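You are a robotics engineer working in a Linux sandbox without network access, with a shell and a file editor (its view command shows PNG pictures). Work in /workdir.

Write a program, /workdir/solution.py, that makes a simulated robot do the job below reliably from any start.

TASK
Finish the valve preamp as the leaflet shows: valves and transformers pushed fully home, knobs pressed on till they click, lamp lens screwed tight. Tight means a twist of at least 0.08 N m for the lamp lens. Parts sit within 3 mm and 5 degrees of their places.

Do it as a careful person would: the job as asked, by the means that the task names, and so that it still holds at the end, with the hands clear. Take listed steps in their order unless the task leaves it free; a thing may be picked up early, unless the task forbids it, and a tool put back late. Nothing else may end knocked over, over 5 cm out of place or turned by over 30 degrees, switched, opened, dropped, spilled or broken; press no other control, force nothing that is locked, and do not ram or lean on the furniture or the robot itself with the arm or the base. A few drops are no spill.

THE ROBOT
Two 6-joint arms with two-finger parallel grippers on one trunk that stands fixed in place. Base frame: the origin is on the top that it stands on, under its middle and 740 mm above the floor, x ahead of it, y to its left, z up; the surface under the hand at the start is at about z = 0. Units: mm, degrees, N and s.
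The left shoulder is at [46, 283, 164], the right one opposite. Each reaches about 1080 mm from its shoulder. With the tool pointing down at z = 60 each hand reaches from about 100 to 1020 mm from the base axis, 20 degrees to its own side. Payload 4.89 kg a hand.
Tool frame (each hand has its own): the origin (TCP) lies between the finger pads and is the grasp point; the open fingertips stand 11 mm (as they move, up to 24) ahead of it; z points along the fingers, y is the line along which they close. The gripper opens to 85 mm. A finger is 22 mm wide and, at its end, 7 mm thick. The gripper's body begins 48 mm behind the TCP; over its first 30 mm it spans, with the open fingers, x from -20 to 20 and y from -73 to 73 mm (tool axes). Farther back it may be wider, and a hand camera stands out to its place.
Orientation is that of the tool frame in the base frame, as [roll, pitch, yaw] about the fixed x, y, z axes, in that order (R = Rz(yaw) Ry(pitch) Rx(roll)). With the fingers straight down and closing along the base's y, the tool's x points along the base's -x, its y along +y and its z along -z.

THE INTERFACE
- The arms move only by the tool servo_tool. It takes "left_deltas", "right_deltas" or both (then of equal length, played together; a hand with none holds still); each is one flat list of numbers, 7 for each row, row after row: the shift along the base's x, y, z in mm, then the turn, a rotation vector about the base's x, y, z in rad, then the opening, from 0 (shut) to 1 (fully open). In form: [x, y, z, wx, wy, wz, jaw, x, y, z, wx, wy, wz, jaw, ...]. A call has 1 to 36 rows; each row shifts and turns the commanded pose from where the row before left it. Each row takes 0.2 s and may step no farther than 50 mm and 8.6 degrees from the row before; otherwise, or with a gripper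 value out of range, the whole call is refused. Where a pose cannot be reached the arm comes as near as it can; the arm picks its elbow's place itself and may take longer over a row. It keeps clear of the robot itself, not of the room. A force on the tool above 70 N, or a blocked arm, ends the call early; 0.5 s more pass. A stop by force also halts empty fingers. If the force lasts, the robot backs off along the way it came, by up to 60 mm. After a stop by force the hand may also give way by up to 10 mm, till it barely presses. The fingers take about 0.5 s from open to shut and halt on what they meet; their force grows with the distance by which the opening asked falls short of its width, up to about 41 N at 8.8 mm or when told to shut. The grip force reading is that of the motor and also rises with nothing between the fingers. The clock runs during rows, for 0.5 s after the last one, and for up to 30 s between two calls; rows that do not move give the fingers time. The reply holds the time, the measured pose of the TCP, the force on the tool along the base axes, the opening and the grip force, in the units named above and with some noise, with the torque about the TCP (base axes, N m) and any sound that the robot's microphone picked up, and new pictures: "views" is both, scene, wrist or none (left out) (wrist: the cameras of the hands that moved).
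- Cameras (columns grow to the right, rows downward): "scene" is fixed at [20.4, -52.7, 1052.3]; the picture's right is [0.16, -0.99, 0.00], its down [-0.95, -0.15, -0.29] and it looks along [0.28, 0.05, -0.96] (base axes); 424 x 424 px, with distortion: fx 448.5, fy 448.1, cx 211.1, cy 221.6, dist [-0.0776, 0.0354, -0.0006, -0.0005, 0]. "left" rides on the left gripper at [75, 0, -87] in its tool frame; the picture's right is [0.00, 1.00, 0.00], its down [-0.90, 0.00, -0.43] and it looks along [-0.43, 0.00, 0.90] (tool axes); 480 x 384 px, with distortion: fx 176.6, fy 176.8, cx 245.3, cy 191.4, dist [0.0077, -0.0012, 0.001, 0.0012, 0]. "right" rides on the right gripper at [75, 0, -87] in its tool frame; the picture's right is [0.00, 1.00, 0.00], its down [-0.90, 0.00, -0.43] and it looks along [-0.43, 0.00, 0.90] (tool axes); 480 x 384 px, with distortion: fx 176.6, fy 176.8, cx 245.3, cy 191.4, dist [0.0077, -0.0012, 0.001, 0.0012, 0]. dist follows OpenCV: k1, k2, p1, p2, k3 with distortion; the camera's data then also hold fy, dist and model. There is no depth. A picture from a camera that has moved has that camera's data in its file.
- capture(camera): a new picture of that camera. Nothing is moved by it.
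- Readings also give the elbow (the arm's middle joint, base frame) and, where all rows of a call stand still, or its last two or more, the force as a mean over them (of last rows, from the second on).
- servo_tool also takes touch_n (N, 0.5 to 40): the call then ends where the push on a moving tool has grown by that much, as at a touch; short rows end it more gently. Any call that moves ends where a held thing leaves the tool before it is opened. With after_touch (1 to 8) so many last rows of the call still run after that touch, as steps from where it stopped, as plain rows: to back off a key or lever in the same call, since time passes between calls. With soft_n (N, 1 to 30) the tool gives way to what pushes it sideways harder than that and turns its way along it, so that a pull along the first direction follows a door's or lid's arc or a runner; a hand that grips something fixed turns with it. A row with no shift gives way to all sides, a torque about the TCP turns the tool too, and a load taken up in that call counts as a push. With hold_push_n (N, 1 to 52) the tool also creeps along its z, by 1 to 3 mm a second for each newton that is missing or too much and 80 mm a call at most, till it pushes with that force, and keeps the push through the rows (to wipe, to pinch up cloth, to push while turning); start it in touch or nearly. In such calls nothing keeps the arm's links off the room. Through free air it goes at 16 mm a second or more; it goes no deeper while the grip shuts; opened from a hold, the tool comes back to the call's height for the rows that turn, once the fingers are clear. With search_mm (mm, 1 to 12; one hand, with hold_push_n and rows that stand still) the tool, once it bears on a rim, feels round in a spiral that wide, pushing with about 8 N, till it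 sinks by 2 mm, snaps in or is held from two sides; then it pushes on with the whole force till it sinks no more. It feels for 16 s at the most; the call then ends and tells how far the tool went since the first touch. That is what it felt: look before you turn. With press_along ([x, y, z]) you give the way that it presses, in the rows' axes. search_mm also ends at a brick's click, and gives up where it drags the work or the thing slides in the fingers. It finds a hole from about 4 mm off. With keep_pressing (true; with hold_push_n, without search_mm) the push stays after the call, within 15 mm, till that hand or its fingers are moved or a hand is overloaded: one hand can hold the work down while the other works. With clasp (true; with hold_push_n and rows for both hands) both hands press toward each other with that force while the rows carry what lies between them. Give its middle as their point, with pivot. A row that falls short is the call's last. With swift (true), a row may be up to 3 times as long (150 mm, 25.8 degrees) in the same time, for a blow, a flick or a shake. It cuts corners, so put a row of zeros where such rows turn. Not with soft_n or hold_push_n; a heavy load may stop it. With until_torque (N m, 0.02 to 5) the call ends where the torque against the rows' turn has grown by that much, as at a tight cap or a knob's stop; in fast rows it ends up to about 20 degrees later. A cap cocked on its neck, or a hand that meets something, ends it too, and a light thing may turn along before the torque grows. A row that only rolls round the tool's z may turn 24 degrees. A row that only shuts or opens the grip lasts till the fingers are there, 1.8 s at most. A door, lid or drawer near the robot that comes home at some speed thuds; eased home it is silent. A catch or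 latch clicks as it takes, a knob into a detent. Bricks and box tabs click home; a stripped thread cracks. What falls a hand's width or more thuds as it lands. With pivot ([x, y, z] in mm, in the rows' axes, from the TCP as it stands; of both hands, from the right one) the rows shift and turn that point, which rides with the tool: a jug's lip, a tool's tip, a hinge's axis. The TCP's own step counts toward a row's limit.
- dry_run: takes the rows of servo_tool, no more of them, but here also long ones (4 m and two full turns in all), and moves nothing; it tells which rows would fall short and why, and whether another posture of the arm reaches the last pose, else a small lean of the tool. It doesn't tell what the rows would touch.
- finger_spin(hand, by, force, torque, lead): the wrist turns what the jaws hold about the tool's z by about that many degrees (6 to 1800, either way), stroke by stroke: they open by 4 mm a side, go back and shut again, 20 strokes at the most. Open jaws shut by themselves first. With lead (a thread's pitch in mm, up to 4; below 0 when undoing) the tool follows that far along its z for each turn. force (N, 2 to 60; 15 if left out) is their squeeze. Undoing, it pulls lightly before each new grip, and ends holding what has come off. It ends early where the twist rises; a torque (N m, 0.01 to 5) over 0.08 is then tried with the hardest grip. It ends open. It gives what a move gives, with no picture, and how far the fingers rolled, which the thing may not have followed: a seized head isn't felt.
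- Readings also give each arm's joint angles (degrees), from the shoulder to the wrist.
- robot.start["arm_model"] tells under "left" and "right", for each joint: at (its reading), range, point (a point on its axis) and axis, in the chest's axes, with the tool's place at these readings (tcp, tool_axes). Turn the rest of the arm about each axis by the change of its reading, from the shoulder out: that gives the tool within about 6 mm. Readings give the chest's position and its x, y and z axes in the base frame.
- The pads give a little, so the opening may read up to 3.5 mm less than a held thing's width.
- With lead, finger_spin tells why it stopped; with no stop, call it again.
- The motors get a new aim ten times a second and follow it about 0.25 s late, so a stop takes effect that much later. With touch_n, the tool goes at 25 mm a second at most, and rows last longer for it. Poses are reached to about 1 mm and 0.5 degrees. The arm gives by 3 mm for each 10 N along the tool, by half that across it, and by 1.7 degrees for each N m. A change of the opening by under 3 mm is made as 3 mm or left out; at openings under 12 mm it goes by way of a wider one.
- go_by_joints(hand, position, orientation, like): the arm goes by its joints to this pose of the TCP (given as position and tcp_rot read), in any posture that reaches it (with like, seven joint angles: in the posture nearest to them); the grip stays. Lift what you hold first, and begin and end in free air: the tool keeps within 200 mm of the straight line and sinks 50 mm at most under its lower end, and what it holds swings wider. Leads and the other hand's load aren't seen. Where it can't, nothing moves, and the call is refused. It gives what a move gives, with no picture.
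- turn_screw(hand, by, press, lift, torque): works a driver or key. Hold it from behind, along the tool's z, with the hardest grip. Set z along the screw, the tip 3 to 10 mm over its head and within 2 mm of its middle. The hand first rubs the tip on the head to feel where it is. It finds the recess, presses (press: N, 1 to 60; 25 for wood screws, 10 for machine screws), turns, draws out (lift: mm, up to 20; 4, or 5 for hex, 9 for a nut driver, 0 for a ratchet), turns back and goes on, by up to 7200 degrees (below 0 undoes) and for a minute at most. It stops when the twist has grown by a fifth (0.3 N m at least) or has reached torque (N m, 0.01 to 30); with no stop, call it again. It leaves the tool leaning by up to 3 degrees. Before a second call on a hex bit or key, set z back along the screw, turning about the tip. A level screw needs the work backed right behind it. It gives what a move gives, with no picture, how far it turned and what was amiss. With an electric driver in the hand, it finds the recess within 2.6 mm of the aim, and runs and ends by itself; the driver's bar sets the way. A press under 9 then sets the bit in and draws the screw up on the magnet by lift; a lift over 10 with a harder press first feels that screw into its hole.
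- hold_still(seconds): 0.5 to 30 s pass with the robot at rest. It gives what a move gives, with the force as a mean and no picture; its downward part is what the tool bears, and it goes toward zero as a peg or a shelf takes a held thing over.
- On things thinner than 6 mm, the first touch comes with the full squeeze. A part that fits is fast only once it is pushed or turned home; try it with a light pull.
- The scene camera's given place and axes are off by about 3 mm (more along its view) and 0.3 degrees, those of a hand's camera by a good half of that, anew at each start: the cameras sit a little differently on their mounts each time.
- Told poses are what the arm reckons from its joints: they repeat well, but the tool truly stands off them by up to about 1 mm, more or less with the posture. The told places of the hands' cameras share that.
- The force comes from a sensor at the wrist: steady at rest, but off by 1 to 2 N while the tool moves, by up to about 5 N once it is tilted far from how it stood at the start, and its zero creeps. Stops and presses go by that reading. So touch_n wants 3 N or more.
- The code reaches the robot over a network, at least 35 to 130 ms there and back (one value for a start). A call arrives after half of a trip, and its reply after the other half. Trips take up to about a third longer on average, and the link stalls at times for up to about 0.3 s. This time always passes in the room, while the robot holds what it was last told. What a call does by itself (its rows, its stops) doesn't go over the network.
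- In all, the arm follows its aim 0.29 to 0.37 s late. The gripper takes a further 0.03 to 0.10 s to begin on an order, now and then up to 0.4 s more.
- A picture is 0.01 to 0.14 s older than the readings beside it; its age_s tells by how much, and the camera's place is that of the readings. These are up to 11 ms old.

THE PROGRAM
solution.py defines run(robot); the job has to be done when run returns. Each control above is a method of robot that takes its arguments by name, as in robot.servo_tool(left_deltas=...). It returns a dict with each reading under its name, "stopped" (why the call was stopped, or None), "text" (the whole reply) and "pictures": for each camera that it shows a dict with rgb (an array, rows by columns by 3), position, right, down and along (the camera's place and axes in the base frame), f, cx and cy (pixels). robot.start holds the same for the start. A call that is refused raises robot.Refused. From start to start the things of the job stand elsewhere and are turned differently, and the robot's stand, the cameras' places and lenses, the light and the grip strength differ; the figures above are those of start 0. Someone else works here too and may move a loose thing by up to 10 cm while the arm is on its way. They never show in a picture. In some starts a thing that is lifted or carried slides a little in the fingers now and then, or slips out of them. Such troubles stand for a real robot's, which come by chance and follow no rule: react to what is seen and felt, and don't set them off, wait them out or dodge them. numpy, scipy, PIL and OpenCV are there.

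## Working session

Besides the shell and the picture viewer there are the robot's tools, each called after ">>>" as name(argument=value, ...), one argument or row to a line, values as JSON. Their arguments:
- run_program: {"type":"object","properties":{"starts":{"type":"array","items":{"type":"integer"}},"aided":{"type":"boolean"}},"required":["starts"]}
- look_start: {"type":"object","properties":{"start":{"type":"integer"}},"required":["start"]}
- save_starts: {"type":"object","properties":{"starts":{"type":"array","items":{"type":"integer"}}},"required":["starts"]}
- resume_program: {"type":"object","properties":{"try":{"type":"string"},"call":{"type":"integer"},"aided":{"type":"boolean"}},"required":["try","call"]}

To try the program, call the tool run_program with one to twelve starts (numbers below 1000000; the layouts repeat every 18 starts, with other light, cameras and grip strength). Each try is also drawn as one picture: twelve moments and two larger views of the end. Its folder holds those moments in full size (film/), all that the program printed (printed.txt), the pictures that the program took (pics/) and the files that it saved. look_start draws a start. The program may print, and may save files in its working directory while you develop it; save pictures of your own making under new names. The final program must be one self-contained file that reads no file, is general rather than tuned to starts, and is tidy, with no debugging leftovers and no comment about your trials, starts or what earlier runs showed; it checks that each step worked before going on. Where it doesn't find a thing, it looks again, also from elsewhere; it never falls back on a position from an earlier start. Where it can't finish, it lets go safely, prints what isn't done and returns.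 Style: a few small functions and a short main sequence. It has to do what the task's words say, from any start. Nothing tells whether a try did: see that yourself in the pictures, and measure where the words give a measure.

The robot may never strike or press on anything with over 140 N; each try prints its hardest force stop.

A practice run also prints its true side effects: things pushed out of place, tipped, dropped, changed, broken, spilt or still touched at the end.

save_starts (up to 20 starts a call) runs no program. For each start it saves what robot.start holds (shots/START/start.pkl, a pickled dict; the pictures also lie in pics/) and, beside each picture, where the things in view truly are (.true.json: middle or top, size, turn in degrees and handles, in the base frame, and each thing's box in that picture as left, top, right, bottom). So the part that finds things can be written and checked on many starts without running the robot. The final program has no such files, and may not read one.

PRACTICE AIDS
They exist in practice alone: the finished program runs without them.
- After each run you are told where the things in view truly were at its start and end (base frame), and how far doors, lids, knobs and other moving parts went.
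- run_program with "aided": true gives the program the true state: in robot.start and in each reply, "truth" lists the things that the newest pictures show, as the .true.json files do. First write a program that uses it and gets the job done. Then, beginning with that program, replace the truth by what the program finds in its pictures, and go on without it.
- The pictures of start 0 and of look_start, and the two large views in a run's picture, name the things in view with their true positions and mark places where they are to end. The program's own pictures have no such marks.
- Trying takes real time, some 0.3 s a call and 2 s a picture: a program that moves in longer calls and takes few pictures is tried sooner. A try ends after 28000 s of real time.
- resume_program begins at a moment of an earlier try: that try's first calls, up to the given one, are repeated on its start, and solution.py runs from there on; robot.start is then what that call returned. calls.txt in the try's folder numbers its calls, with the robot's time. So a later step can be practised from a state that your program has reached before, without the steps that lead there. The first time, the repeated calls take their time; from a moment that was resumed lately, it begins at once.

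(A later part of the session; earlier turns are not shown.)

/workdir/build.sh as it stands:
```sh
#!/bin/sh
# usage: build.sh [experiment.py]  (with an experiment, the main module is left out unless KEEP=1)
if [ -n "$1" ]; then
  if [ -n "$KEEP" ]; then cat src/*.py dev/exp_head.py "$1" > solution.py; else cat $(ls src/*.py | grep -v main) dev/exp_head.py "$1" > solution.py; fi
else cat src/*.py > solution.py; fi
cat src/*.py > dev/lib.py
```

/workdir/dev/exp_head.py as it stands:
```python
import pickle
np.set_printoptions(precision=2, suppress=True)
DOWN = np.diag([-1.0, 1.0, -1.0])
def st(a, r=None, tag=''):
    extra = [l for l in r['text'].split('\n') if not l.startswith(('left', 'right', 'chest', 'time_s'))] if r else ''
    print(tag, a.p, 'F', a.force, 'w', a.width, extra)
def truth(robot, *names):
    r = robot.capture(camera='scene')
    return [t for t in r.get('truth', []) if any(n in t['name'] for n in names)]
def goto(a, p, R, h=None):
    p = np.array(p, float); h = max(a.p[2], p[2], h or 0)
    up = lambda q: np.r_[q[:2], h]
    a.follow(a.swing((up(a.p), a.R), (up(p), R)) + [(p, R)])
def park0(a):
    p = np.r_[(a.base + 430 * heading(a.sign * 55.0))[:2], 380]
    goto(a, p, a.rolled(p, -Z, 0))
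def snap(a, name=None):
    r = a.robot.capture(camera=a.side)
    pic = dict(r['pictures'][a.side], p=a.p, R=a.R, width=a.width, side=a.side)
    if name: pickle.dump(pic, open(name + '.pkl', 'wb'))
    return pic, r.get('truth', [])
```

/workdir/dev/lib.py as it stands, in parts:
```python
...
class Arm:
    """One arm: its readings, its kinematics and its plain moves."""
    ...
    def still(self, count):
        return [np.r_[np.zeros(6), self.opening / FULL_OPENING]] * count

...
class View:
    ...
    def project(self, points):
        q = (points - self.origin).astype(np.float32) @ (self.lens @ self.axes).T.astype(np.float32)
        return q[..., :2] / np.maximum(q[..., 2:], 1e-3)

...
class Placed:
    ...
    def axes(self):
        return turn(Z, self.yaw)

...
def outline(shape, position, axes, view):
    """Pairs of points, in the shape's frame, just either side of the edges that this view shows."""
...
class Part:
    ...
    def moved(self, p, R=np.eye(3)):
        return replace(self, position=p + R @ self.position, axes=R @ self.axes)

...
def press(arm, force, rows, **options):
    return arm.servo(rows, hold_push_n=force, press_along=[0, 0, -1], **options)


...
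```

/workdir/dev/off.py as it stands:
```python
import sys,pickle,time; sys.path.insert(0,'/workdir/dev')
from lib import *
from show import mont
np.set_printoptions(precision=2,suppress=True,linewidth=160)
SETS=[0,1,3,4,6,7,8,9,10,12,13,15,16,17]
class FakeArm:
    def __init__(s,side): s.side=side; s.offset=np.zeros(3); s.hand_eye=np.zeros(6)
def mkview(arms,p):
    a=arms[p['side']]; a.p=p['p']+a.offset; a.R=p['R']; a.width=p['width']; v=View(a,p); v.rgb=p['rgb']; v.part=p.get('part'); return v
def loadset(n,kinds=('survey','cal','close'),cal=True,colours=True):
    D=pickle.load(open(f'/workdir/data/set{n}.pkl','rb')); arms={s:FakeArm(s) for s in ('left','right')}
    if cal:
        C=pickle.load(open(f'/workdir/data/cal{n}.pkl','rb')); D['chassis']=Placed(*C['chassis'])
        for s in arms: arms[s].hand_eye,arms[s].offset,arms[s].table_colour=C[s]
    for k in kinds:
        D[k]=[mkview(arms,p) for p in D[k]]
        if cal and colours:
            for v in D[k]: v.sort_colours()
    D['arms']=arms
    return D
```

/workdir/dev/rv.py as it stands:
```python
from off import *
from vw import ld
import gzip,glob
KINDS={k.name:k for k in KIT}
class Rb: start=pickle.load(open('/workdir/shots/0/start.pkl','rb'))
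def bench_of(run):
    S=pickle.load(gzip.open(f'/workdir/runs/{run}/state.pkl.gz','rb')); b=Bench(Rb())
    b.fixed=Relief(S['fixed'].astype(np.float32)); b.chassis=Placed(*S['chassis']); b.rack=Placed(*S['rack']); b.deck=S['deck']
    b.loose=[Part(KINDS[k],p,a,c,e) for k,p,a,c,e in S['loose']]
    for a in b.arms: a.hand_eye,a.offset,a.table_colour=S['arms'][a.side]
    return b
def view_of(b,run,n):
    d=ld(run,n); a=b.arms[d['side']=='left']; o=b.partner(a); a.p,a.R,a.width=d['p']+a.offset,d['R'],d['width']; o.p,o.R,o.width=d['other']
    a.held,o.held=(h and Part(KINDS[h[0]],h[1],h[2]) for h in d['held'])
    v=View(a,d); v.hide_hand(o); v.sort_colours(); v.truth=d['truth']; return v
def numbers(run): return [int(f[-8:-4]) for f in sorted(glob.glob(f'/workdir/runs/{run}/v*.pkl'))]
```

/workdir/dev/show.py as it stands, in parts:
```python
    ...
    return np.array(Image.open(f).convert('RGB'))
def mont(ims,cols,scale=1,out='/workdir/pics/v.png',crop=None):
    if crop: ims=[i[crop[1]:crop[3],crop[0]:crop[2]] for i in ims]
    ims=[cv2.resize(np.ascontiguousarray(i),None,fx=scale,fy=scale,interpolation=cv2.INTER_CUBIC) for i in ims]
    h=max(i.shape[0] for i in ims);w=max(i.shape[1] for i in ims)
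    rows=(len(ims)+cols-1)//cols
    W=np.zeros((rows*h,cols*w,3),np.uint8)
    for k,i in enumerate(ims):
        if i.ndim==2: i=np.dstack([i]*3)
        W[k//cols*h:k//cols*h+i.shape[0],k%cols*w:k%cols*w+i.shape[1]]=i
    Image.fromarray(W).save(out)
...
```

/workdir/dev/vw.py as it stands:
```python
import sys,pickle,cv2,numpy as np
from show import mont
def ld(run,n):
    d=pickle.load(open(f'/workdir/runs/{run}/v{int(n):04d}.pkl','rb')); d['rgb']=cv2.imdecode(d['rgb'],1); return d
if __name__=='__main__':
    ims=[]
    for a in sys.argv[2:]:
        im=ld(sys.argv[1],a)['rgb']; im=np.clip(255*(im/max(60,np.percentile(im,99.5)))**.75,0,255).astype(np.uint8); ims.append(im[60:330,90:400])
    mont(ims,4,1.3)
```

>>> run_program(
  starts=[0,5,7,9,14,2],
  aided=true,
)

```text
start 0: the program ran to its end; ended at 1171 s after 697 calls; force stops 0; side effects: none; picture: runs/022_start0/film.png
truly, at the start (base frame, mm): tall glass valve middle [465.0, -95.0, 62.0], turned -90.0 degrees; short glass valve middle [283.0, -70.0, 19.0], turned 169.0 degrees; short glass valve middle [196.0, -70.0, 16.0], turned -170.0 degrees; transformer module middle [486.0, 76.0, 17.0], turned -110.0 degrees; metal valve middle [287.0, 5.0, 19.0], turned 118.0 degrees; metal valve middle [314.0, -207.0, 16.0], turned -160.0 degrees; transformer module middle [572.0, -221.0, 17.0], turned -176.0 degrees; control knob middle [125.0, -1.0, 10.0], turned 14.0 degrees; control knob middle [224.0, 62.0, 10.0], turned 69.0 degrees; control knob middle [57.0, -69.0, 10.0], turned 136.0 degrees; lamp lens middle [175.0, 74.0, 10.0], turned -156.0 degrees; leaflet middle [634.0, 90.0, 133.0], turned -90.0 degrees; preamp chassis middle [350.0, 205.0, 52.0], turned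 -90.0 degrees; tweeter middle [470.0, -275.0, 12.0], turned -90.0 degrees; felt block middle [470.0, -365.0, 13.0], turned -90.0 degrees; woofer middle [380.0, -275.0, 19.0], turned -90.0 degrees
truly, at the end (base frame, mm): tall glass valve middle [405.0, 235.0, 94.0], turned 91.0 degrees; short glass valve middle [405.0, 168.0, 80.0], turned 135.0 degrees; short glass valve middle [405.0, 101.0, 80.0], turned 0.0 degrees; transformer module middle [148.0, -178.0, 18.0], turned -90.0 degrees; metal valve middle [342.0, 240.0, 71.0], turned 90.0 degrees; metal valve middle [342.0, 170.0, 71.0], turned -135.0 degrees; transformer module middle [572.0, -221.0, 17.0], turned -176.0 degrees; control knob middle [125.0, -1.0, 10.0], turned 14.0 degrees; control knob middle [224.0, 62.0, 10.0], turned 69.0 degrees; control knob middle [57.0, -69.0, 10.0], turned 136.0 degrees; lamp lens middle [175.0, 74.0, 10.0], turned -156.0 degrees; port tube middle [295.0, -275.0, 18.0], turned -90.0 degrees; thumb nut middle [250.0, -345.0, 7.0], turned 90.0 degrees; woofer middle [380.0, -275.0, 19.0], turned -90.0 degrees; valve rack middle [370.0, -95.0, 10.0], turned -90.0 degrees; thumb nut middle [285.0, -390.0, 7.0], turned 90.0 degrees
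Setback: the chassis was not found
Setback: the red transformer has moved
Setback: the chassis was not found
Setback: the left arm has no way to its rest
Setback: the left arm has no way to its rest
Setback: the left arm has no way to its rest
Not done: red transformer (MIC IN), blue transformer (LINE OUT), knob (first shaft), knob (second shaft), knob (third shaft), lamp lens (POWER)

start 5: the program ran to its end; ended at 1249 s after 1002 calls; force stops 0; side effects: none; picture: runs/022_start5/film.png
truly, at the start (base frame, mm): tall glass valve middle [415.0, -45.0, 62.0], turned -90.0 degrees; short glass valve middle [215.0, -176.0, 16.0], turned -44.0 degrees; short glass valve middle [73.0, -78.0, 16.0], turned 164.0 degrees; transformer module middle [80.0, 90.0, 17.0], turned -153.0 degrees; metal valve middle [311.0, -169.0, 16.0], turned -84.0 degrees; metal valve middle [125.0, -179.0, 16.0], turned 55.0 degrees; transformer module middle [382.0, -166.0, 17.0], turned -174.0 degrees; control knob middle [64.0, 168.0, 10.0], turned -75.0 degrees; control knob middle [495.0, -127.0, 10.0], turned -120.0 degrees; control knob middle [225.0, 15.0, 14.0], turned -173.0 degrees; lamp lens middle [114.0, -2.0, 10.0], turned 39.0 degrees; leaflet middle [583.0, 140.0, 133.0], turned -90.0 degrees; leaflet middle [584.0, -450.0, 133.0], turned -90.0 degrees; felt block middle [420.0, -315.0, 13.0], turned -90.0 degrees; tweeter middle [420.0, -225.0, 12.0], turned -90.0 degrees; crossover board middle [330.0, -315.0, 14.0], turned -90.0 degrees
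truly, at the end (base frame, mm): tall glass valve middle [355.0, 285.0, 94.0], turned 91.0 degrees; short glass valve middle [355.0, 151.0, 80.0], turned 136.0 degrees; short glass valve middle [355.0, 218.0, 80.0], turned -179.0 degrees; transformer module middle [100.0, -141.0, 17.0], turned 16.0 degrees; metal valve middle [292.0, 220.0, 71.0], turned -180.0 degrees; transformer module middle [382.0, -166.0, 17.0], turned -174.0 degrees; control knob middle [64.0, 168.0, 10.0], turned -75.0 degrees; control knob middle [495.0, -127.0, 10.0], turned -120.0 degrees; lamp lens middle [114.0, -2.0, 10.0], turned 39.0 degrees; port tube middle [245.0, -225.0, 18.0], turned -90.0 degrees; woofer middle [330.0, -225.0, 19.0], turned -90.0 degrees; leaflet middle [584.0, -450.0, 133.0], turned -90.0 degrees; valve rack middle [320.0, -45.0, 10.0], turned -90.0 degrees; crossover board middle [330.0, -315.0, 14.0], turned -90.0 degrees; speaker cabinet middle [291.0, -450.0, 50.0], turned -90.0 degrees; baffle board middle [340.0, -620.0, 27.0], turned -90.0 degrees
Setback: the chassis was not found
Setback: the chassis was not found
Setback: the left arm has no way to its rest
Setback: the left arm has no way to its rest
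Setback: the left arm has no way to its rest
Setback: the left arm has no way to its rest
Not done: red transformer (MIC IN), blue transformer (LINE OUT), knob (first shaft), knob (second shaft), knob (third shaft), lamp lens (POWER)

start 7: the program ran to its end; ended at 1813 s after 1155 calls; force stops 0; side effects: none; picture: runs/022_start7/film.png
truly, at the start (base frame, mm): tall glass valve middle [465.0, -95.0, 62.0], turned -90.0 degrees; short glass valve middle [461.0, 53.0, 15.0], turned -22.0 degrees; short glass valve middle [520.0, 27.0, 15.0], turned 8.0 degrees; transformer module middle [327.0, 24.0, 17.0], turned -1.0 degrees; metal valve middle [465.0, -35.0, 39.0], turned -90.0 degrees; metal valve middle [403.0, -155.0, 39.0], turned -90.0 degrees; transformer module middle [162.0, -100.0, 17.0], turned 57.0 degrees; control knob middle [269.0, -69.0, 14.0], turned -170.0 degrees; control knob middle [204.0, -186.0, 10.0], turned 64.0 degrees; control knob middle [541.0, -166.0, 10.0], turned 95.0 degrees; lamp lens middle [483.0, 129.0, 10.0], turned 3.0 degrees; leaflet middle [634.0, 90.0, 133.0], turned -90.0 degrees; leaflet middle [634.0, -500.0, 133.0], turned -90.0 degrees; tweeter middle [470.0, -275.0, 12.0], turned -90.0 degrees; felt block middle [470.0, -365.0, 13.0], turned -90.0 degrees; preamp chassis middle [350.0, 205.0, 52.0], turned -90.0 degrees
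truly, at the end (base frame, mm): tall glass valve middle [405.0, 235.0, 94.0], turned 91.0 degrees; short glass valve middle [405.0, 101.0, 80.0], turned 45.0 degrees; short glass valve middle [405.0, 168.0, 80.0], turned -135.0 degrees; transformer module middle [434.0, -239.0, 18.0], turned 179.0 degrees; metal valve middle [342.0, 170.0, 71.0], turned 45.0 degrees; metal valve middle [342.0, 240.0, 71.0], turned 0.0 degrees; transformer module middle [162.0, -100.0, 17.0], turned 57.0 degrees; control knob middle [269.0, -69.0, 14.0], turned -170.0 degrees; control knob middle [204.0, -186.0, 10.0], turned 64.0 degrees; control knob middle [536.0, -158.0, 10.0], turned 90.0 degrees; leaflet middle [637.0, -502.0, 133.0], turned -91.0 degrees; speaker cabinet middle [341.0, -500.0, 50.0], turned -90.0 degrees; felt block middle [467.0, -370.0, 13.0], turned -94.0 degrees; crossover board middle [380.0, -365.0, 14.0], turned -90.0 degrees; baffle board middle [390.0, -670.0, 27.0], turned -90.0 degrees; thumb nut middle [285.0, -390.0, 7.0], turned 90.0 degrees
Setback: the chassis was not found
Setback: the chassis was not found
Setback: the chassis was not found
Setback: the red transformer slipped out of the left hand
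Setback: there is no way to get at a red transformer
Setback: there is no way to get at a red transformer
Not done: red transformer (MIC IN), blue transformer (LINE OUT), knob (first shaft), knob (second shaft), knob (third shaft), lamp lens (POWER)

start 9: the program ran to its end; ended at 3799 s after 8272 calls; force stops 0; side effects: none; picture: runs/022_start9/film.png
truly, at the start (base frame, mm): tall glass valve middle [465.0, 5.0, 62.0], turned -90.0 degrees; short glass valve middle [343.0, -124.0, 15.0], turned -111.0 degrees; short glass valve middle [141.0, -42.0, 15.0], turned -176.0 degrees; transformer module middle [96.0, 72.0, 17.0], turned -175.0 degrees; metal valve middle [497.0, 141.0, 16.0], turned 20.0 degrees; metal valve middle [534.0, -65.0, 15.0], turned -106.0 degrees; transformer module middle [524.0, -115.0, 17.0], turned 178.0 degrees; control knob middle [270.0, -19.0, 14.0], turned 122.0 degrees; control knob middle [210.0, -59.0, 10.0], turned 162.0 degrees; control knob middle [232.0, -168.0, 10.0], turned 153.0 degrees; lamp lens middle [439.0, -113.0, 10.0], turned -21.0 degrees; leaflet middle [634.0, 190.0, 133.0], turned -90.0 degrees; tweeter middle [470.0, -175.0, 12.0], turned -90.0 degrees; felt block middle [470.0, -265.0, 13.0], turned -90.0 degrees; woofer middle [380.0, -175.0, 19.0], turned -90.0 degrees; leaflet middle [634.0, -400.0, 133.0], turned -90.0 degrees
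truly, at the end (base frame, mm): tall glass valve middle [405.0, 335.0, 94.0], turned 91.0 degrees; short glass valve middle [405.0, 201.0, 80.0], turned -179.0 degrees; short glass valve middle [405.0, 268.0, 80.0], turned 135.0 degrees; transformer module middle [121.0, 159.0, 17.0], turned -136.0 degrees; metal valve middle [342.0, 340.0, 71.0], turned -90.0 degrees; metal valve middle [342.0, 270.0, 71.0], turned 135.0 degrees; transformer module middle [524.0, -115.0, 17.0], turned 178.0 degrees; control knob middle [270.0, -19.0, 14.0], turned 122.0 degrees; control knob middle [210.0, -59.0, 10.0], turned 162.0 degrees; control knob middle [232.0, -168.0, 10.0], turned 153.0 degrees; lamp lens middle [439.0, -113.0, 10.0], turned -21.0 degrees; leaflet middle [634.0, -400.0, 133.0], turned -90.0 degrees; baffle board middle [390.0, -570.0, 27.0], turned -90.0 degrees; speaker cabinet middle [341.0, -400.0, 50.0], turned -90.0 degrees; baffle rest middle [369.0, -570.0, 11.0], turned -90.0 degrees; felt block middle [470.0, -265.0, 13.0], turned -90.0 degrees
Setback: the chassis was not found
Setback: there is no way to get at a red transformer
Setback: there is no way to get at a red transformer
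Setback: there is no way to get at a red transformer
Setback: there is no way to get at a red transformer
Setback: there is no way to get at a red transformer
Not done: red transformer (MIC IN), blue transformer (LINE OUT), knob (first shaft), knob (second shaft), knob (third shaft), lamp lens (POWER)

start 14: the program ran to its end; ended at 1565 s after 904 calls; force stops 0; side effects: none; picture: runs/022_start14/film.png
truly, at the start (base frame, mm): tall glass valve middle [465.0, -95.0, 62.0], turned -90.0 degrees; short glass valve middle [161.0, -163.0, 16.0], turned -63.0 degrees; short glass valve middle [283.0, -102.0, 19.0], turned 107.0 degrees; transformer module middle [403.0, -95.0, 35.0], turned -90.0 degrees; metal valve middle [681.0, -195.0, 16.0], turned -60.0 degrees; metal valve middle [148.0, -58.0, 15.0], turned -107.0 degrees; transformer module middle [480.0, 31.0, 17.0], turned -166.0 degrees; control knob middle [368.0, 16.0, 10.0], turned 113.0 degrees; control knob middle [203.0, -226.0, 10.0], turned -119.0 degrees; control knob middle [371.0, -205.0, 10.0], turned -62.0 degrees; lamp lens middle [161.0, 41.0, 10.0], turned -41.0 degrees; leaflet middle [634.0, 90.0, 133.0], turned -90.0 degrees; preamp chassis middle [350.0, 205.0, 52.0], turned -90.0 degrees; leaflet middle [634.0, -500.0, 133.0], turned -90.0 degrees; felt block middle [470.0, -365.0, 13.0], turned -90.0 degrees; tweeter middle [470.0, -275.0, 12.0], turned -90.0 degrees
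truly, at the end (base frame, mm): tall glass valve middle [405.0, 235.0, 96.0], turned 90.0 degrees; short glass valve middle [405.0, 101.0, 80.0], turned -135.0 degrees; short glass valve middle [405.0, 168.0, 80.0], turned -135.0 degrees; transformer module middle [147.0, -136.0, 18.0], turned 121.0 degrees; metal valve middle [342.0, 170.0, 71.0], turned -90.0 degrees; metal valve middle [342.0, 240.0, 71.0], turned 90.0 degrees; transformer module middle [480.0, 31.0, 17.0], turned -166.0 degrees; control knob middle [368.0, 16.0, 10.0], turned 113.0 degrees; control knob middle [203.0, -226.0, 10.0], turned -119.0 degrees; control knob middle [371.0, -205.0, 10.0], turned -62.0 degrees; lamp lens middle [161.0, 41.0, 10.0], turned -41.0 degrees; leaflet middle [634.0, -500.0, 133.0], turned -90.0 degrees; speaker cabinet middle [341.0, -500.0, 50.0], turned -90.0 degrees; felt block middle [470.0, -365.0, 13.0], turned -90.0 degrees; crossover board middle [380.0, -365.0, 14.0], turned -90.0 degrees; baffle board middle [390.0, -670.0, 27.0], turned -90.0 degrees
Setback: the chassis was not found
Setback: the chassis was not found
Setback: the chassis was not found
Setback: the chassis was not found
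Setback: the chassis was not found
Setback: the chassis was not found
Not done: red transformer (MIC IN), blue transformer (LINE OUT), knob (first shaft), knob (second shaft), knob (third shaft), lamp lens (POWER)

start 2: the program ran to its end; ended at 494 s after 273 calls; force stops 0; side effects: none; picture: runs/022_start2/film.png
truly, at the start (base frame, mm): tall glass valve middle [415.0, -45.0, 62.0], turned -90.0 degrees; short glass valve middle [110.0, -191.0, 16.0], turned 76.0 degrees; short glass valve middle [308.0, 76.0, 16.0], turned 72.0 degrees; transformer module middle [217.0, 76.0, 17.0], turned 112.0 degrees; metal valve middle [535.0, -162.0, 16.0], turned 14.0 degrees; metal valve middle [166.0, -192.0, 16.0], turned 41.0 degrees; transformer module middle [327.0, -165.0, 17.0], turned -98.0 degrees; control knob middle [430.0, 143.0, 10.0], turned -112.0 degrees; control knob middle [60.0, 71.0, 10.0], turned -22.0 degrees; control knob middle [434.0, 65.0, 10.0], turned 132.0 degrees; lamp lens middle [217.0, 0.0, 14.0], turned -167.0 degrees; leaflet middle [570.0, 170.0, 133.0], turned -90.0 degrees; tweeter middle [420.0, -225.0, 12.0], turned -90.0 degrees; leaflet middle [584.0, -450.0, 133.0], turned -90.0 degrees; felt block middle [420.0, -315.0, 13.0], turned -90.0 degrees; woofer middle [330.0, -225.0, 19.0], turned -90.0 degrees
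truly, at the end (base frame, mm): tall glass valve middle [355.0, 285.0, 94.0], turned 91.0 degrees; short glass valve middle [355.0, 218.0, 80.0], turned -134.0 degrees; short glass valve middle [308.0, 76.0, 16.0], turned 72.0 degrees; transformer module middle [101.0, 180.0, 17.0], turned -15.0 degrees; metal valve middle [535.0, -162.0, 16.0], turned 14.0 degrees; metal valve middle [166.0, -192.0, 16.0], turned 41.0 degrees; transformer module middle [327.0, -165.0, 17.0], turned -98.0 degrees; control knob middle [430.0, 143.0, 10.0], turned -112.0 degrees; control knob middle [60.0, 71.0, 10.0], turned -22.0 degrees; control knob middle [434.0, 65.0, 10.0], turned 132.0 degrees; lamp lens middle [217.0, 0.0, 14.0], turned -167.0 degrees; preamp chassis middle [300.0, 255.0, 52.0], turned -90.0 degrees; yellow band t-shirt middle [528.0, 695.0, 35.0], its own corners (two of the hem, then the upper outer ends) [[609.0, 690.0, 2.0], [533.0, 672.0, 1.0], [512.0, 793.0, 1.0], [589.0, 622.0, 3.0]], the middle of its top edge [436.0, 748.0, 2.0], 17% lying open; valve rack middle [320.0, -45.0, 10.0], turned -90.0 degrees
Setback: the right arm has no way to its rest
Setback: the right arm has no way to its rest
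Setback: the right arm has no way to its rest
Setback: the right arm has no way to its rest
Setback: the right arm has no way to its rest
Setback: the right arm has no way to its rest
Not done: short glass valve (OUTPUT), metal valve (GAIN A), metal valve (GAIN B), red transformer (MIC IN), blue transformer (LINE OUT), knob (first shaft), knob (second shaft), knob (third shaft), lamp lens (POWER)
```

```bash
cd /workdir; for s in 0 5 7 9 14 2; do echo "--- $s"; grep -E "hold c|chassis 3|=====|SETB|snap" runs/022_start$s/log.txt | cut -c1-170 | awk '/===== red/{n++} n<2' | grep -v "=====" | sed 's/stopped in row//' | head -24; done
```

```text
--- 0
 153  280  hold c0.32 e0.47 foot (-3.1 1.9 -0.1) tilt 3.2 w 42.9 before err(-0.0 -0.6 -0.6) tilt1 after err(-0.4 -0.1 -0.6) tilt1
 153  280  chassis 3 score 0.71 (348.3 204.1 0.3) 0.21 moved 1.0
 161  299    r (404.3 234.9 116.6) F (-6.9 -6.8 35.2) w 42.9 P36 foot 37.7 heard: snap
 218  403  hold c0.38 e0.41 foot (-1.8 0.6 -0.0) tilt 2.1 w 28.9 before err(-1.0 -1.2 0.9) tilt1 after err(-1.0 -0.7 0.9) tilt1
 218  403  chassis 3 score 0.68 (348.3 204.8 0.3) 0.06 moved 0.7
 226  420    r (404.4 167.7 107.1) F (-5.8 -7.3 33.8) w 28.5 P36 foot 38.5 heard: snap
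 287  535  hold c0.42 e0.38 foot (-2.4 0.4 -0.0) tilt 2.2 w 28.9 before err(-1.8 -2.1 0.2) tilt2 after err(-1.4 -1.6 0.2) tilt2
 287  535  chassis 3 score 0.64 (348.3 205.4 0.3) 0.21 moved 0.7
 295  555    r (404.5 100.9 107.2) F (-8.8 -8.4 36.5) w 28.5 P36 foot 36.6 heard: snap
 352  658  hold c0.30 e0.35 foot (-8.6 0.3 -0.7) tilt 9.6 w 25.5 before err(-1.7 -1.6 1.4) tilt0 after err(1.3 -0.7 1.6) tilt0
 352  658  chassis 3 score 0.54 (349.9 203.4 0.3) -0.04 moved 2.2
 358  671    r (342.1 239.3 94.1) F (-6.0 -10.0 34.4) w 25.5 P36 foot 29.3 heard: snap
 454  850  hold c0.31 e0.30 foot (-6.1 1.0 -0.4) tilt 7.0 w 25.5 before err(-0.1 -1.0 -0.2) tilt1 after err(2.1 -1.2 -0.1) tilt1
 454  850  chassis 3 score 0.48 (349.5 203.8 0.3) -0.29 moved 0.8
 462  869    l (344.5 169.1 94.4) F (-4.7 3.9 33.0) w 25.5 P36 foot 29.7 heard: snap
 523  981  hold c0.22 e0.56 foot (-1.4 -0.3 -0.0) tilt 2.1 w 34.6 before err(0.6 -0.4 0.8) tilt0 after err(0.1 -0.3 0.8) tilt0
 523  981 !!! SETBACK the chassis was not found
--- 5
 149  268  hold c0.20 e0.41 foot (-3.3 0.0 -0.1) tilt 2.9 w 42.8 before err(-0.3 -0.3 0.3) tilt0 after err(-0.2 0.3 0.3) tilt0
 149  268  chassis 3 score 0.76 (300.4 255.6 0.3) -0.18 moved 0.5
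 157  288    r (355.5 286.4 116.6) F (-5.5 -8.3 35.3) w 42.8 P36 foot 37.2 heard: snap
 217  405  hold c0.37 e0.41 foot (-1.7 0.7 -0.0) tilt 1.7 w 28.4 before err(0.6 0.9 0.9) tilt1 after err(0.8 0.5 0.9) tilt1
 217  405  chassis 3 score 0.59 (300.5 254.5 0.3) -0.03 moved 1.2
 225  423    l (355.3 218.6 106.8) F (-9.8 2.1 36.4) w 28.4 P36 foot 38.1 heard: snap
 294  529  hold c0.56 e0.30 foot (9.6 0.7 -0.8) tilt 9.8 w 28.7 before err(0.0 -0.6 -0.5) tilt1 after err(-1.8 -2.1 -0.3) tilt1
 294  529  chassis 3 score 0.66 (300.8 256.3 0.3) 0.02 moved 1.9
 308  553  hold c0.40 e0.34 foot (0.7 0.5 -0.0) tilt 0.8 w 28.4 before err(0.4 0.4 2.6) tilt1 after err(0.2 0.3 2.6) tilt1
 308  553  chassis 3 score 0.67 (300.9 256.3 0.3) -0.13 moved 0.4
 316  571    r (355.1 151.2 105.2) F (-6.8 -8.1 35.8) w 28.4 P36 foot 39.5 heard: snap
 392  696  hold c0.29 e0.32 foot (-7.6 -0.6 -0.6) tilt 8.6 w 25.7 before err(0.6 0.4 -0.0) tilt1 after err(3.3 0.2 0.2) tilt1
 392  696  chassis 3 score 0.47 (301.4 254.3 0.3) -0.28 moved 2.2
 400  714    l (294.6 289.8 94.3) F (-6.7 -0.2 33.7) w 25.7 P36 foot 28.8 heard: snap
 490  872  hold c0.24 e0.35 foot (-3.2 -0.4 -0.1) tilt 3.8 w 25.7 before err(0.1 -0.3 0.1) tilt1 after err(0.8 0.7 0.2) tilt1
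 490  872  chassis 3 score 0.48 (300.7 255.6 0.3) -0.03 moved 1.5
 504  897  hold c0.24 e0.35 foot (-1.1 -0.5 -0.0) tilt 1.5 w 25.7 before err(0.1 0.3 2.8) tilt1 after err(0.4 0.5 2.8) tilt1
 504  897  chassis 3 score 0.47 (301.0 255.7 0.3) -0.08 moved 0.3
 512  913    r (293.6 221.4 94.3) F (-4.6 -4.8 32.2) w 25.7 P36 foot 31.6 heard: snap
 570 1032  hold c0.24 e0.53 foot (0.3 -0.6 -0.0) tilt 0.8 w 34.9 before err(0.3 0.3 -0.4) tilt1 after err(0.2 0.2 -0.4) tilt1
 570 1032 !!! SETBACK the chassis was not found
--- 7
 154  280  hold c0.43 e0.42 foot (-2.2 -4.7 -0.2) tilt 4.5 w 42.9 before err(-0.6 0.4 -1.0) tilt4 after err(0.2 0.8 -1.0) tilt4
 154  280  chassis 3 score 0.72 (350.6 205.0 -0.0) 0.15 moved 0.3
 168  304  hold c0.38 e0.41 foot (0.6 -5.0 -0.2) tilt 4.2 w 42.9 before err(-1.1 0.9 0.1) tilt4 after err(-0.2 0.8 0.1) tilt4
 168  304  chassis 3 score 0.72 (350.4 204.9 -0.0) 0.3 moved 0.4
 176  323    r (405.5 236.5 110.7) F (-5.9 -4.3 32.7) w 42.3 P36 foot 32.4 heard: snap
 277  538  hold c0.42 e0.39 foot (-0.9 -2.7 -0.1) tilt 3.0 w 28.7 before err(-1.0 -0.2 -1.8) tilt2 after err(-0.2 -0.1 -1.8) tilt2
 277  538  chassis 3 score 0.68 (350.3 205.5 -0.0) 0.15 moved 0.6
 285  557    r (405.1 169.1 103.0) F (-6.1 -7.4 34.8) w 28.4 P36 foot 34.9 heard: snap
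 365  709  hold c0.45 e0.31 foot (-7.8 2.9 -0.7) tilt 8.8 w 28.4 before err(-1.3 -0.8 -0.9) tilt0 after err(-0.4 1.1 -0.7) tilt0
 365  709  chassis 3 score 0.63 (350.1 205.8 -0.0) 0.3 moved 0.5
 373  729    r (405.4 102.0 104.1) F (-6.7 -6.3 33.7) w 28.4 P36 foot 35.9 heard: snap
 415  798  hold c0.28 e0.33 foot (-3.8 0.2 -0.1) tilt 4.0 w 25.5 before err(-0.4 -0.2 0.3) tilt0 after err(1.0 0.2 0.3) tilt0
 415  798  chassis 3 score 0.56 (351.6 204.4 -0.0) 0.25 moved 1.5
 423  814    r (343.5 239.9 93.5) F (-5.3 -10.1 35.0) w 25.5 P36 foot 28.3 heard: snap
 464  884  hold c0.25 e0.37 foot (-3.4 -1.1 -0.1) tilt 4.0 w 25.5 before err(-0.3 -0.1 -0.6) tilt1 after err(0.8 0.5 -0.6) tilt1
 464  884  chassis 3 score 0.48 (350.9 205.3 -0.0) 0.3 moved 1.0
 472  902    r (343.0 171.5 93.6) F (-5.0 -6.0 34.8) w 26.1 P36 foot 29.0 heard: snap
 559 1067  hold c0.25 e0.55 foot (1.2 -0.6 -0.0) tilt 1.9 w 34.8 before err(-0.3 0.9 2.2) tilt2 after err(-0.7 0.7 2.2) tilt2
 559 1067 !!! SETBACK the chassis was not found
--- 9
 149  277  hold c0.22 e0.41 foot (-2.3 -1.8 -0.1) tilt 2.7 w 42.9 before err(-0.6 0.5 -0.2) tilt1 after err(-0.2 0.8 -0.2) tilt1
 149  277  chassis 3 score 0.74 (350.3 305.4 0.2) 0.11 moved 0.5
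 163  296  hold c0.26 e0.41 foot (0.3 -1.6 -0.0) tilt 1.3 w 42.9 before err(0.2 0.5 4.2) tilt2 after err(0.4 0.3 4.2) tilt2
 163  296  chassis 3 score 0.74 (350.3 305.5 0.2) 0.06 moved 0.1
 171  317    r (405.2 336.1 114.6) F (-3.7 -5.1 34.7) w 42.9 P36 foot 40.1 heard: snap
 229  423  hold c0.52 e0.34 foot (-2.2 -1.1 -0.1) tilt 2.6 w 28.4 before err(-0.3 0.2 -1.2) tilt1 after err(0.2 0.6 -1.2) tilt1
 229  423  chassis 3 score 0.70 (350.1 305.5 0.2) 0.21 moved 0.4
 237  440    r (404.8 268.2 103.9) F (-5.0 -9.1 34.4) w 28.4 P36 foot 36.2 heard: snap
 297  547  hold c0.42 e0.36 foot (0.4 -1.1 -0.0) tilt 1.3 w 28.4 before err(-0.1 0.7 -0.7) tilt0 after err(0.0 0.5 -0.7) tilt0
 297  547  chassis 3 score 0.60 (350.2 306.1 0.2) 0.26 moved 0.6
 305  567    r (405.2 201.7 106.4) F (-4.8 -7.4 34.8) w 28.4 P36 foot 37.2 heard: snap
 370  674  hold c0.26 e0.35 foot (-0.4 1.2 -0.0) tilt 1.4 w 25.5 before err(0.1 -0.3 0.9) tilt1 after err(0.1 0.1 0.9) tilt1
 370  674  chassis 3 score 0.53 (351.3 304.4 0.2) 0.01 moved 1.9
 378  689    l (344.3 339.5 94.0) F (-3.4 -1.8 33.5) w 25.5 P36 foot 28.5 heard: snap
 437  792  hold c0.31 e0.34 foot (-3.4 -1.3 -0.1) tilt 4.0 w 25.5 before err(0.0 0.3 0.0) tilt1 after err(1.1 1.1 0.0) tilt1
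 437  792  chassis 3 score 0.45 (350.4 305.4 0.2) 0.36 moved 1.6
 445  810    r (343.1 271.5 93.9) F (-0.5 -6.2 34.7) w 25.5 P36 foot 28.5 heard: snap
 514  942  hold c0.25 e0.55 foot (1.0 0.1 -0.0) tilt 1.3 w 34.5 before err(0.5 -0.3 0.2) tilt1 after err(0.2 -0.3 0.2) tilt1
 514  942 !!! SETBACK the chassis was not found
--- 14
 154  287  hold c0.30 e0.44 foot (-3.2 0.5 -0.1) tilt 2.5 w 42.8 before err(0.4 0.5 0.7) tilt0 after err(0.4 1.1 0.7) tilt0
 154  287  chassis 3 score 0.79 (349.4 206.4 0.3) 0.22 moved 1.1
 168  306  hold c0.26 e0.44 foot (-0.7 0.4 -0.0) tilt 0.4 w 42.8 before err(-0.2 0.7 3.0) tilt2 after err(-0.2 0.8 3.0) tilt2
 168  306  chassis 3 score 0.79 (349.4 206.5 0.3) 0.07 moved 0.3
 182  326  hold c0.27 e0.43 foot (-1.8 0.4 -0.0) tilt 1.9 w 42.8 before err(-0.7 0.2 2.0) tilt1 after err(-0.7 0.6 2.0) tilt1
 182  326  chassis 3 score 0.79 (349.4 206.6 0.3) 0.02 moved 0.1
 196  351  hold c0.36 e0.41 foot (-1.1 -0.4 -0.0) tilt 2.8 w 42.8 before err(-0.0 1.1 0.5) tilt4 after err(0.1 1.2 0.5) tilt4
 196  351  chassis 3 score 0.78 (349.4 206.3 0.3) 0.07 moved 0.3
 264  480  hold c0.41 e0.41 foot (-0.9 0.2 -0.0) tilt 0.8 w 28.3 before err(0.2 1.0 0.7) tilt1 after err(0.3 0.7 0.7) tilt1
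 264  480  chassis 3 score 0.64 (349.5 205.2 0.3) 0.02 moved 1.2
 272  498    l (405.5 167.6 105.8) F (-8.4 3.6 34.3) w 28.3 P36 foot 37.5 heard: snap
 334  614  hold c0.64 e0.34 foot (-0.3 -0.6 -0.0) tilt 0.8 w 28.3 before err(0.4 1.5 0.0) tilt1 after err(0.4 1.3 0.0) tilt1
 334  614  chassis 3 score 0.68 (349.9 206.1 0.3) 0.17 moved 1.0
 342  631    l (405.4 100.7 105.5) F (-8.8 5.6 34.7) w 28.3 P36 foot 36.8 heard: snap
 402  739  hold c0.29 e0.36 foot (-9.7 1.2 -1.0) tilt 11.1 w 25.6 before err(-0.4 0.9 -0.1) tilt1 after err(2.9 2.3 0.3) tilt1
 402  739  chassis 3 score 0.56 (350.6 205.6 0.3) -0.18 moved 1.4
 410  756    r (342.7 240.6 94.8) F (-3.9 -9.4 35.4) w 25.6 P36 foot 28.9 heard: snap
 459  844  hold c0.26 e0.35 foot (-3.7 0.3 -0.1) tilt 4.1 w 25.6 before err(0.5 1.1 -1.2) tilt0 after err(1.8 0.8 -1.1) tilt0
 459  844  chassis 3 score 0.50 (350.7 205.7 0.3) -0.13 moved 0.2
 467  861    l (343.1 169.2 94.3) F (-5.9 3.6 35.4) w 25.9 P36 foot 29.3 heard: snap
 512  940  hold c0.20 e0.55 foot (0.5 -0.8 -0.0) tilt 1.1 w 34.8 before err(-0.1 0.1 -0.1) tilt1 after err(0.1 0.3 -0.1) tilt1
 512  940 !!! SETBACK the chassis was not found
--- 2
 149  265  hold c0.29 e0.45 foot (-0.3 0.9 -0.0) tilt 0.8 w 42.9 before err(-0.5 0.9 0.1) tilt0 after err(-0.7 1.0 0.1) tilt0
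 149  265  chassis 3 score 0.70 (298.3 254.7 0.0) 0.18 moved 0.4
 157  283    r (354.0 286.5 114.1) F (-4.8 -6.2 33.7) w 42.9 P36 foot 35.4 heard: snap
 218  391  hold c0.47 e0.41 foot (2.0 1.2 -0.0) tilt 2.0 w 28.4 before err(-0.9 -1.2 2.1) tilt0 after err(-0.9 -0.6 2.1) tilt0
 218  391  chassis 3 score 0.59 (298.5 253.8 0.0) -0.07 moved 1.1
 226  411    l (355.4 217.3 108.8) F (-6.6 3.9 35.4) w 28.4 P36 foot 39.9 heard: snap
 267  493 !!! SETBACK the right arm has no way to its rest
 268  493 !!! SETBACK the right arm has no way to its rest
 269  493 !!! SETBACK the right arm has no way to its rest
 270  493 !!! SETBACK the right arm has no way to its rest
 271  493 !!! SETBACK the right arm has no way to its rest
 272  493 !!! SETBACK the right arm has no way to its rest
 272  493 !!! SETBACK too many setbacks
 273  493 !!! SETBACK the right arm has no way to its rest
```

```bash
cd /workdir; cut -c1-150 runs/022_start14/log.txt | sed -n 7,34p; echo; tail -14 runs/022_start2/log.txt | head -7| cut -c1-170;  echo; grep -A24 "SETBACK the chassis" runs/022_start0/log.txt | cut -c1-170 | head -30
```

```text
 154  287  hold c0.30 e0.44 foot (-3.2 0.5 -0.1) tilt 2.5 w 42.8 before err(0.4 0.5 0.7) tilt0 after err(0.4 1.1 0.7) tilt0
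 154  287  chassis 3 score 0.79 (349.4 206.4 0.3) 0.22 moved 1.1
 154  287  plug r roll -23 err(0.4 0.5 0.7) tilt0
 159  296    r (404.6 236.4 128.1) F (-0.3 -0.2 -0.2) w 42.8 P foot 49.5 stopped in row 12 (right hand): touch
 160  298    r (405.8 236.5 127.4) F (0.6 0.2 0.2) w 42.8 P5 foot 48.8 stopped in row 6 (right hand): the torque grew by the amount asked
 161  300    r (405.9 236.6 127.4) F (-0.7 -1.4 6.6) w 42.8 P7 foot 48.8 
 168  306  hold c0.26 e0.44 foot (-0.7 0.4 -0.0) tilt 0.4 w 42.8 before err(-0.2 0.7 3.0) tilt2 after err(-0.2 0.8 3.0) tilt2
 168  306  chassis 3 score 0.79 (349.4 206.5 0.3) 0.07 moved 0.3
 168  306  plug r roll -22 err(-0.2 0.8 3.0) tilt2
 173  315    r (404.2 236.6 128.5) F (0.5 0.4 -0.4) w 42.8 P foot 52.4 stopped in row 11 (right hand): touch
 174  317    r (404.9 236.6 127.5) F (0.7 0.1 0.2) w 42.8 P5 foot 51.4 stopped in row 6 (right hand): the torque grew by the amount asked
 175  319    r (405.1 236.7 127.5) F (-0.4 -0.8 6.2) w 42.8 P7 foot 51.4 
 182  326  hold c0.27 e0.43 foot (-1.8 0.4 -0.0) tilt 1.9 w 42.8 before err(-0.7 0.2 2.0) tilt1 after err(-0.7 0.6 2.0) tilt1
 182  326  chassis 3 score 0.79 (349.4 206.6 0.3) 0.02 moved 0.1
 182  326  plug r roll -22 err(-0.7 0.6 2.0) tilt1
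 187  335    r (404.4 233.7 130.5) F (0.1 0.6 0.5) w 42.8 P foot 54.0 stopped in row 10 (right hand): touch
 188  342    r (403.3 235.2 130.5) F (-0.6 0.0 4.4) w 42.8 P5 foot 54.0 
 189  344    r (403.4 234.8 130.5) F (-1.1 1.2 6.7) w 42.8 P7 foot 54.0 
 196  351  hold c0.36 e0.41 foot (-1.1 -0.4 -0.0) tilt 2.8 w 42.8 before err(-0.0 1.1 0.5) tilt4 after err(0.1 1.2 0.5) tilt4
 196  351  chassis 3 score 0.78 (349.4 206.3 0.3) 0.07 moved 0.3
 196  351  plug r roll -22 err(0.1 1.2 0.5) tilt4
 201  360    r (406.1 239.4 128.9) F (0.9 0.5 0.5) w 42.8 P foot 50.5 stopped in row 12 (right hand): touch
 202  366    r (404.5 239.2 124.0) F (0.4 -0.1 0.0) w 42.8 P5 foot 45.6 stopped in row 25 (right hand): the torque grew by the amount asked
 203  368    r (405.0 239.3 121.1) F (-1.0 -1.1 6.6) w 42.8 P7 foot 42.7 
 204  371    r (405.6 240.6 118.5) F (-2.0 -5.6 34.5) w 42.8 P36 foot 40.1 
 205  374    r (405.9 239.2 118.3) F (2.8 1.1 1.7) w 42.8 P1 foot 39.9 
 206  376    r (406.1 239.3 118.3) F (1.8 -0.3 -0.6) w 42.8 P foot 39.9 stopped in row 7 (right hand): touch
 208  378  HOME 

 268  493 ===== short glass valve OUTPUT real 562 dry 5
 269  493 !!! SETBACK the right arm has no way to its rest
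 269  493 RECOVER
 269  493 ===== short glass valve OUTPUT real 563 dry 6
 270  493 !!! SETBACK the right arm has no way to its rest
 270  493 RECOVER
 270  493 ===== short glass valve OUTPUT real 565 dry 7

 523  981 !!! SETBACK the chassis was not found
 523  981 RECOVER
 526  993    r (161.3 -167.7 35.1) F (-3.9 1.6 0.6) w 34.6 P foot 19.3 stopped in row 13 (right hand): touch
 528  996  put down red t(140 -180 28) ax(0.84 0.49 0.26) c0.52 e0.63
 528  996 ===== red transformer MIC IN real 1005 dry 4
 557 1031 inspect r red t(141 -172 17) ax(0.86 0.50 -0.03) c0.55 e0.63 moved (1.4 8.3 -10.4) err(-0.8 -1.0 0.2) tilt90
 559 1031 WAY r red t(141 -172 17) ax(0.86 0.50 -0.03) c0.55 e0.63 room8 lean2 at32 open49 fin l
 567 1045 !!! SETBACK the red transformer has moved
 567 1045 RECOVER
 567 1045 ===== red transformer MIC IN real 1054 dry 16
 587 1077 inspect r red t(102 -228 18) ax(-0.04 1.00 -0.02) c0.50 e0.63 moved (-39.5 -56.1 0.4) err(-0.4 -1.0 -0.4) tilt90
 615 1087 inspect r red t(101 -229 16) ax(-0.03 1.00 -0.02) c0.45 e0.59 moved (-0.8 -0.9 -2.0) err(-1.1 -2.0 -2.4) tilt90
 648 1087 WAY r red t(101 -229 16) ax(-0.03 1.00 -0.02) c0.45 e0.59 room8 lean12 at44 open49 fin l
 655 1102  last look (0.6 -0.3 0.0) c0.49 e0.56 err(-1.1 -2.0 -2.4) tilt90
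 658 1108  take r w 34.6 of 34.6 miss (-0.0 -0.4 -0.0) F (-1.8 0.6 1.1) held (-14.6 -0.0 15.3) (1.00 0.00 -0.00)
 671 1134  take l w 35.0 of 34.6 miss (0.1 0.2 1.8) F (-1.4 0.4 4.6) held (0.1 0.0 27.7) (0.00 -0.00 -1.00)
 684 1155  hold c0.23 e0.54 foot (2.1 0.1 -0.0) tilt 2.6 w 35.0 before err(-0.4 -0.3 0.0) tilt0 after err(-1.1 -0.3 0.0) tilt0
 684 1155 !!! SETBACK the chassis was not found
 684 1155 RECOVER
 691 1167    l (165.9 -179.2 33.2) F (-0.8 -1.3 -0.6) w 35.0 P foot 4.4 stopped in row 17 (left hand): touch
 693 1169  put down red t(140 -180 19) ax(0.87 0.00 0.50) c0.45 e0.59
 693 1169 ===== red transformer MIC IN real 1212 dry 78
 694 1169 !!! SETBACK the left arm has no way to its rest
 694 1169 RECOVER
 694 1169 ===== red transformer MIC IN real 1213 dry 79
 695 1169 !!! SETBACK the left arm has no way to its rest
 695 1169 RECOVER
 695 1169 ===== red transformer MIC IN real 1213 dry 80
 696 1169 !!! SETBACK the left arm has no way to its rest
 696 1169 !!! SETBACK too many setbacks
```

```bash
cd /workdir/dev; cat > t_hover.py <<'E'
from rv import *
ims=[]
for a in sys.argv[1:]:
    run,n=a.split(':'); b=bench_of(run); ns=numbers(run); k=ns.index(int(n)); col=[]
    for m in (ns[k-2],ns[k]):
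        v=view_of(b,run,m); arm=v.arm
        im=np.clip(255*((np.exp(v.log)-10).clip(0)/200)**.7,0,255).astype(np.uint8)
        S=4; im=cv2.resize(im,None,fx=S,fy=S,interpolation=cv2.INTER_CUBIC)
        part=arm.held.moved(arm.p,arm.R)
        pts=outline(part.kind.base,part.position,part.axes,v).mean(0)@part.axes.T+part.position
        for u,w in (v.project(pts[::2])+.5)*S-.5: cv2.circle(im,(int(u),int(w)),1,(0,255,0),-1)
        col.append(im[170*S:280*S,205*S:285*S])
    ims.append(np.vstack(col))
cv2.imwrite('/workdir/pics/v.png',np.hstack(ims)[...,::-1])
E
python t_hover.py 022_start0:153 022_start5:294 022_start0:352 022_start14:402 022_start0:523
```

```text
(no output)
```

View /workdir/pics/v.png

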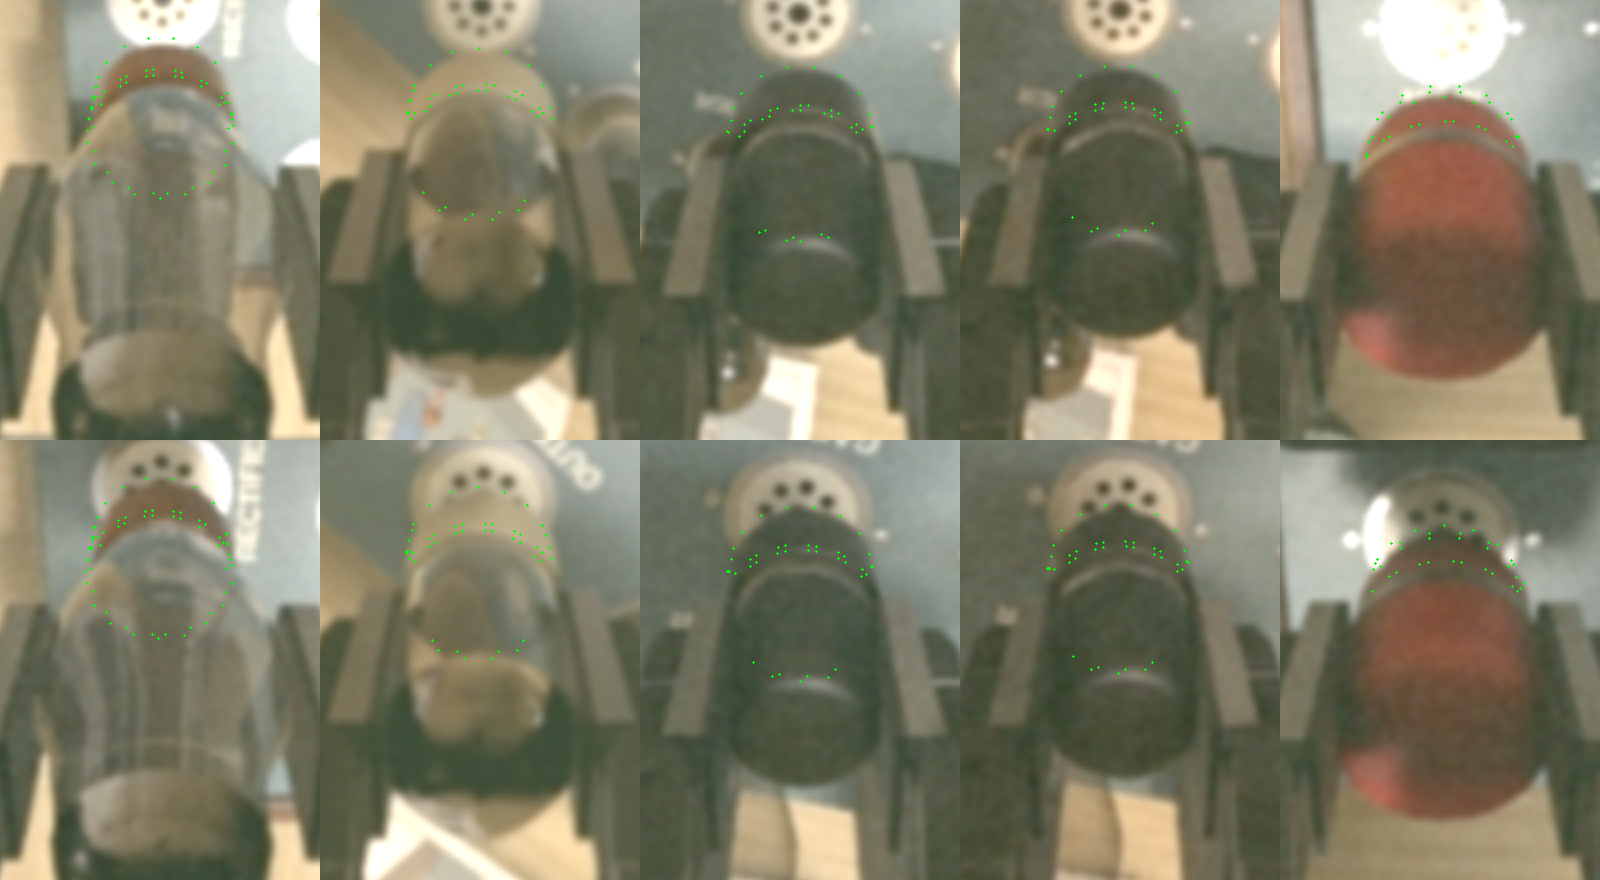

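```bash
cd /workdir; cat > dev/e6.py <<'E'
def run(robot):
    A=Arm(robot,'right'); A.opening=0
    def tr(): print('   truth',[(t['centre'],t['yaw'],t['tilt']) for t in snap(A)[1] if 'tall' in t['name'] or 'chassis' in t['name']])
    def show(r,tag): print(tag,A.p,'yaw',r['right_tcp_rot'],'F',A.force,'M',r['right_moment'],A.width,(r['stopped'] or '')[:70],r.get('heard'))
    tw=lambda d,n:[np.r_[0,0,0,0,0,np.radians(d),0]]*n
    show(robot.start,'start'); tr()
    show(press(A,7,A.still(4)),'still'); tr()
    for k in range(3): show(press(A,8,tw(-1,3),until_torque=.12),'back')
    tr()
    for k in range(6): show(press(A,8,tw(1,3),until_torque=.12),'forth')
    tr()
    show(press(A,36,A.still(12)),'push'); show(press(A,1,A.still(12)),'ease'); tr()
E
./build.sh dev/e6.py
```

```text
(no output)
```

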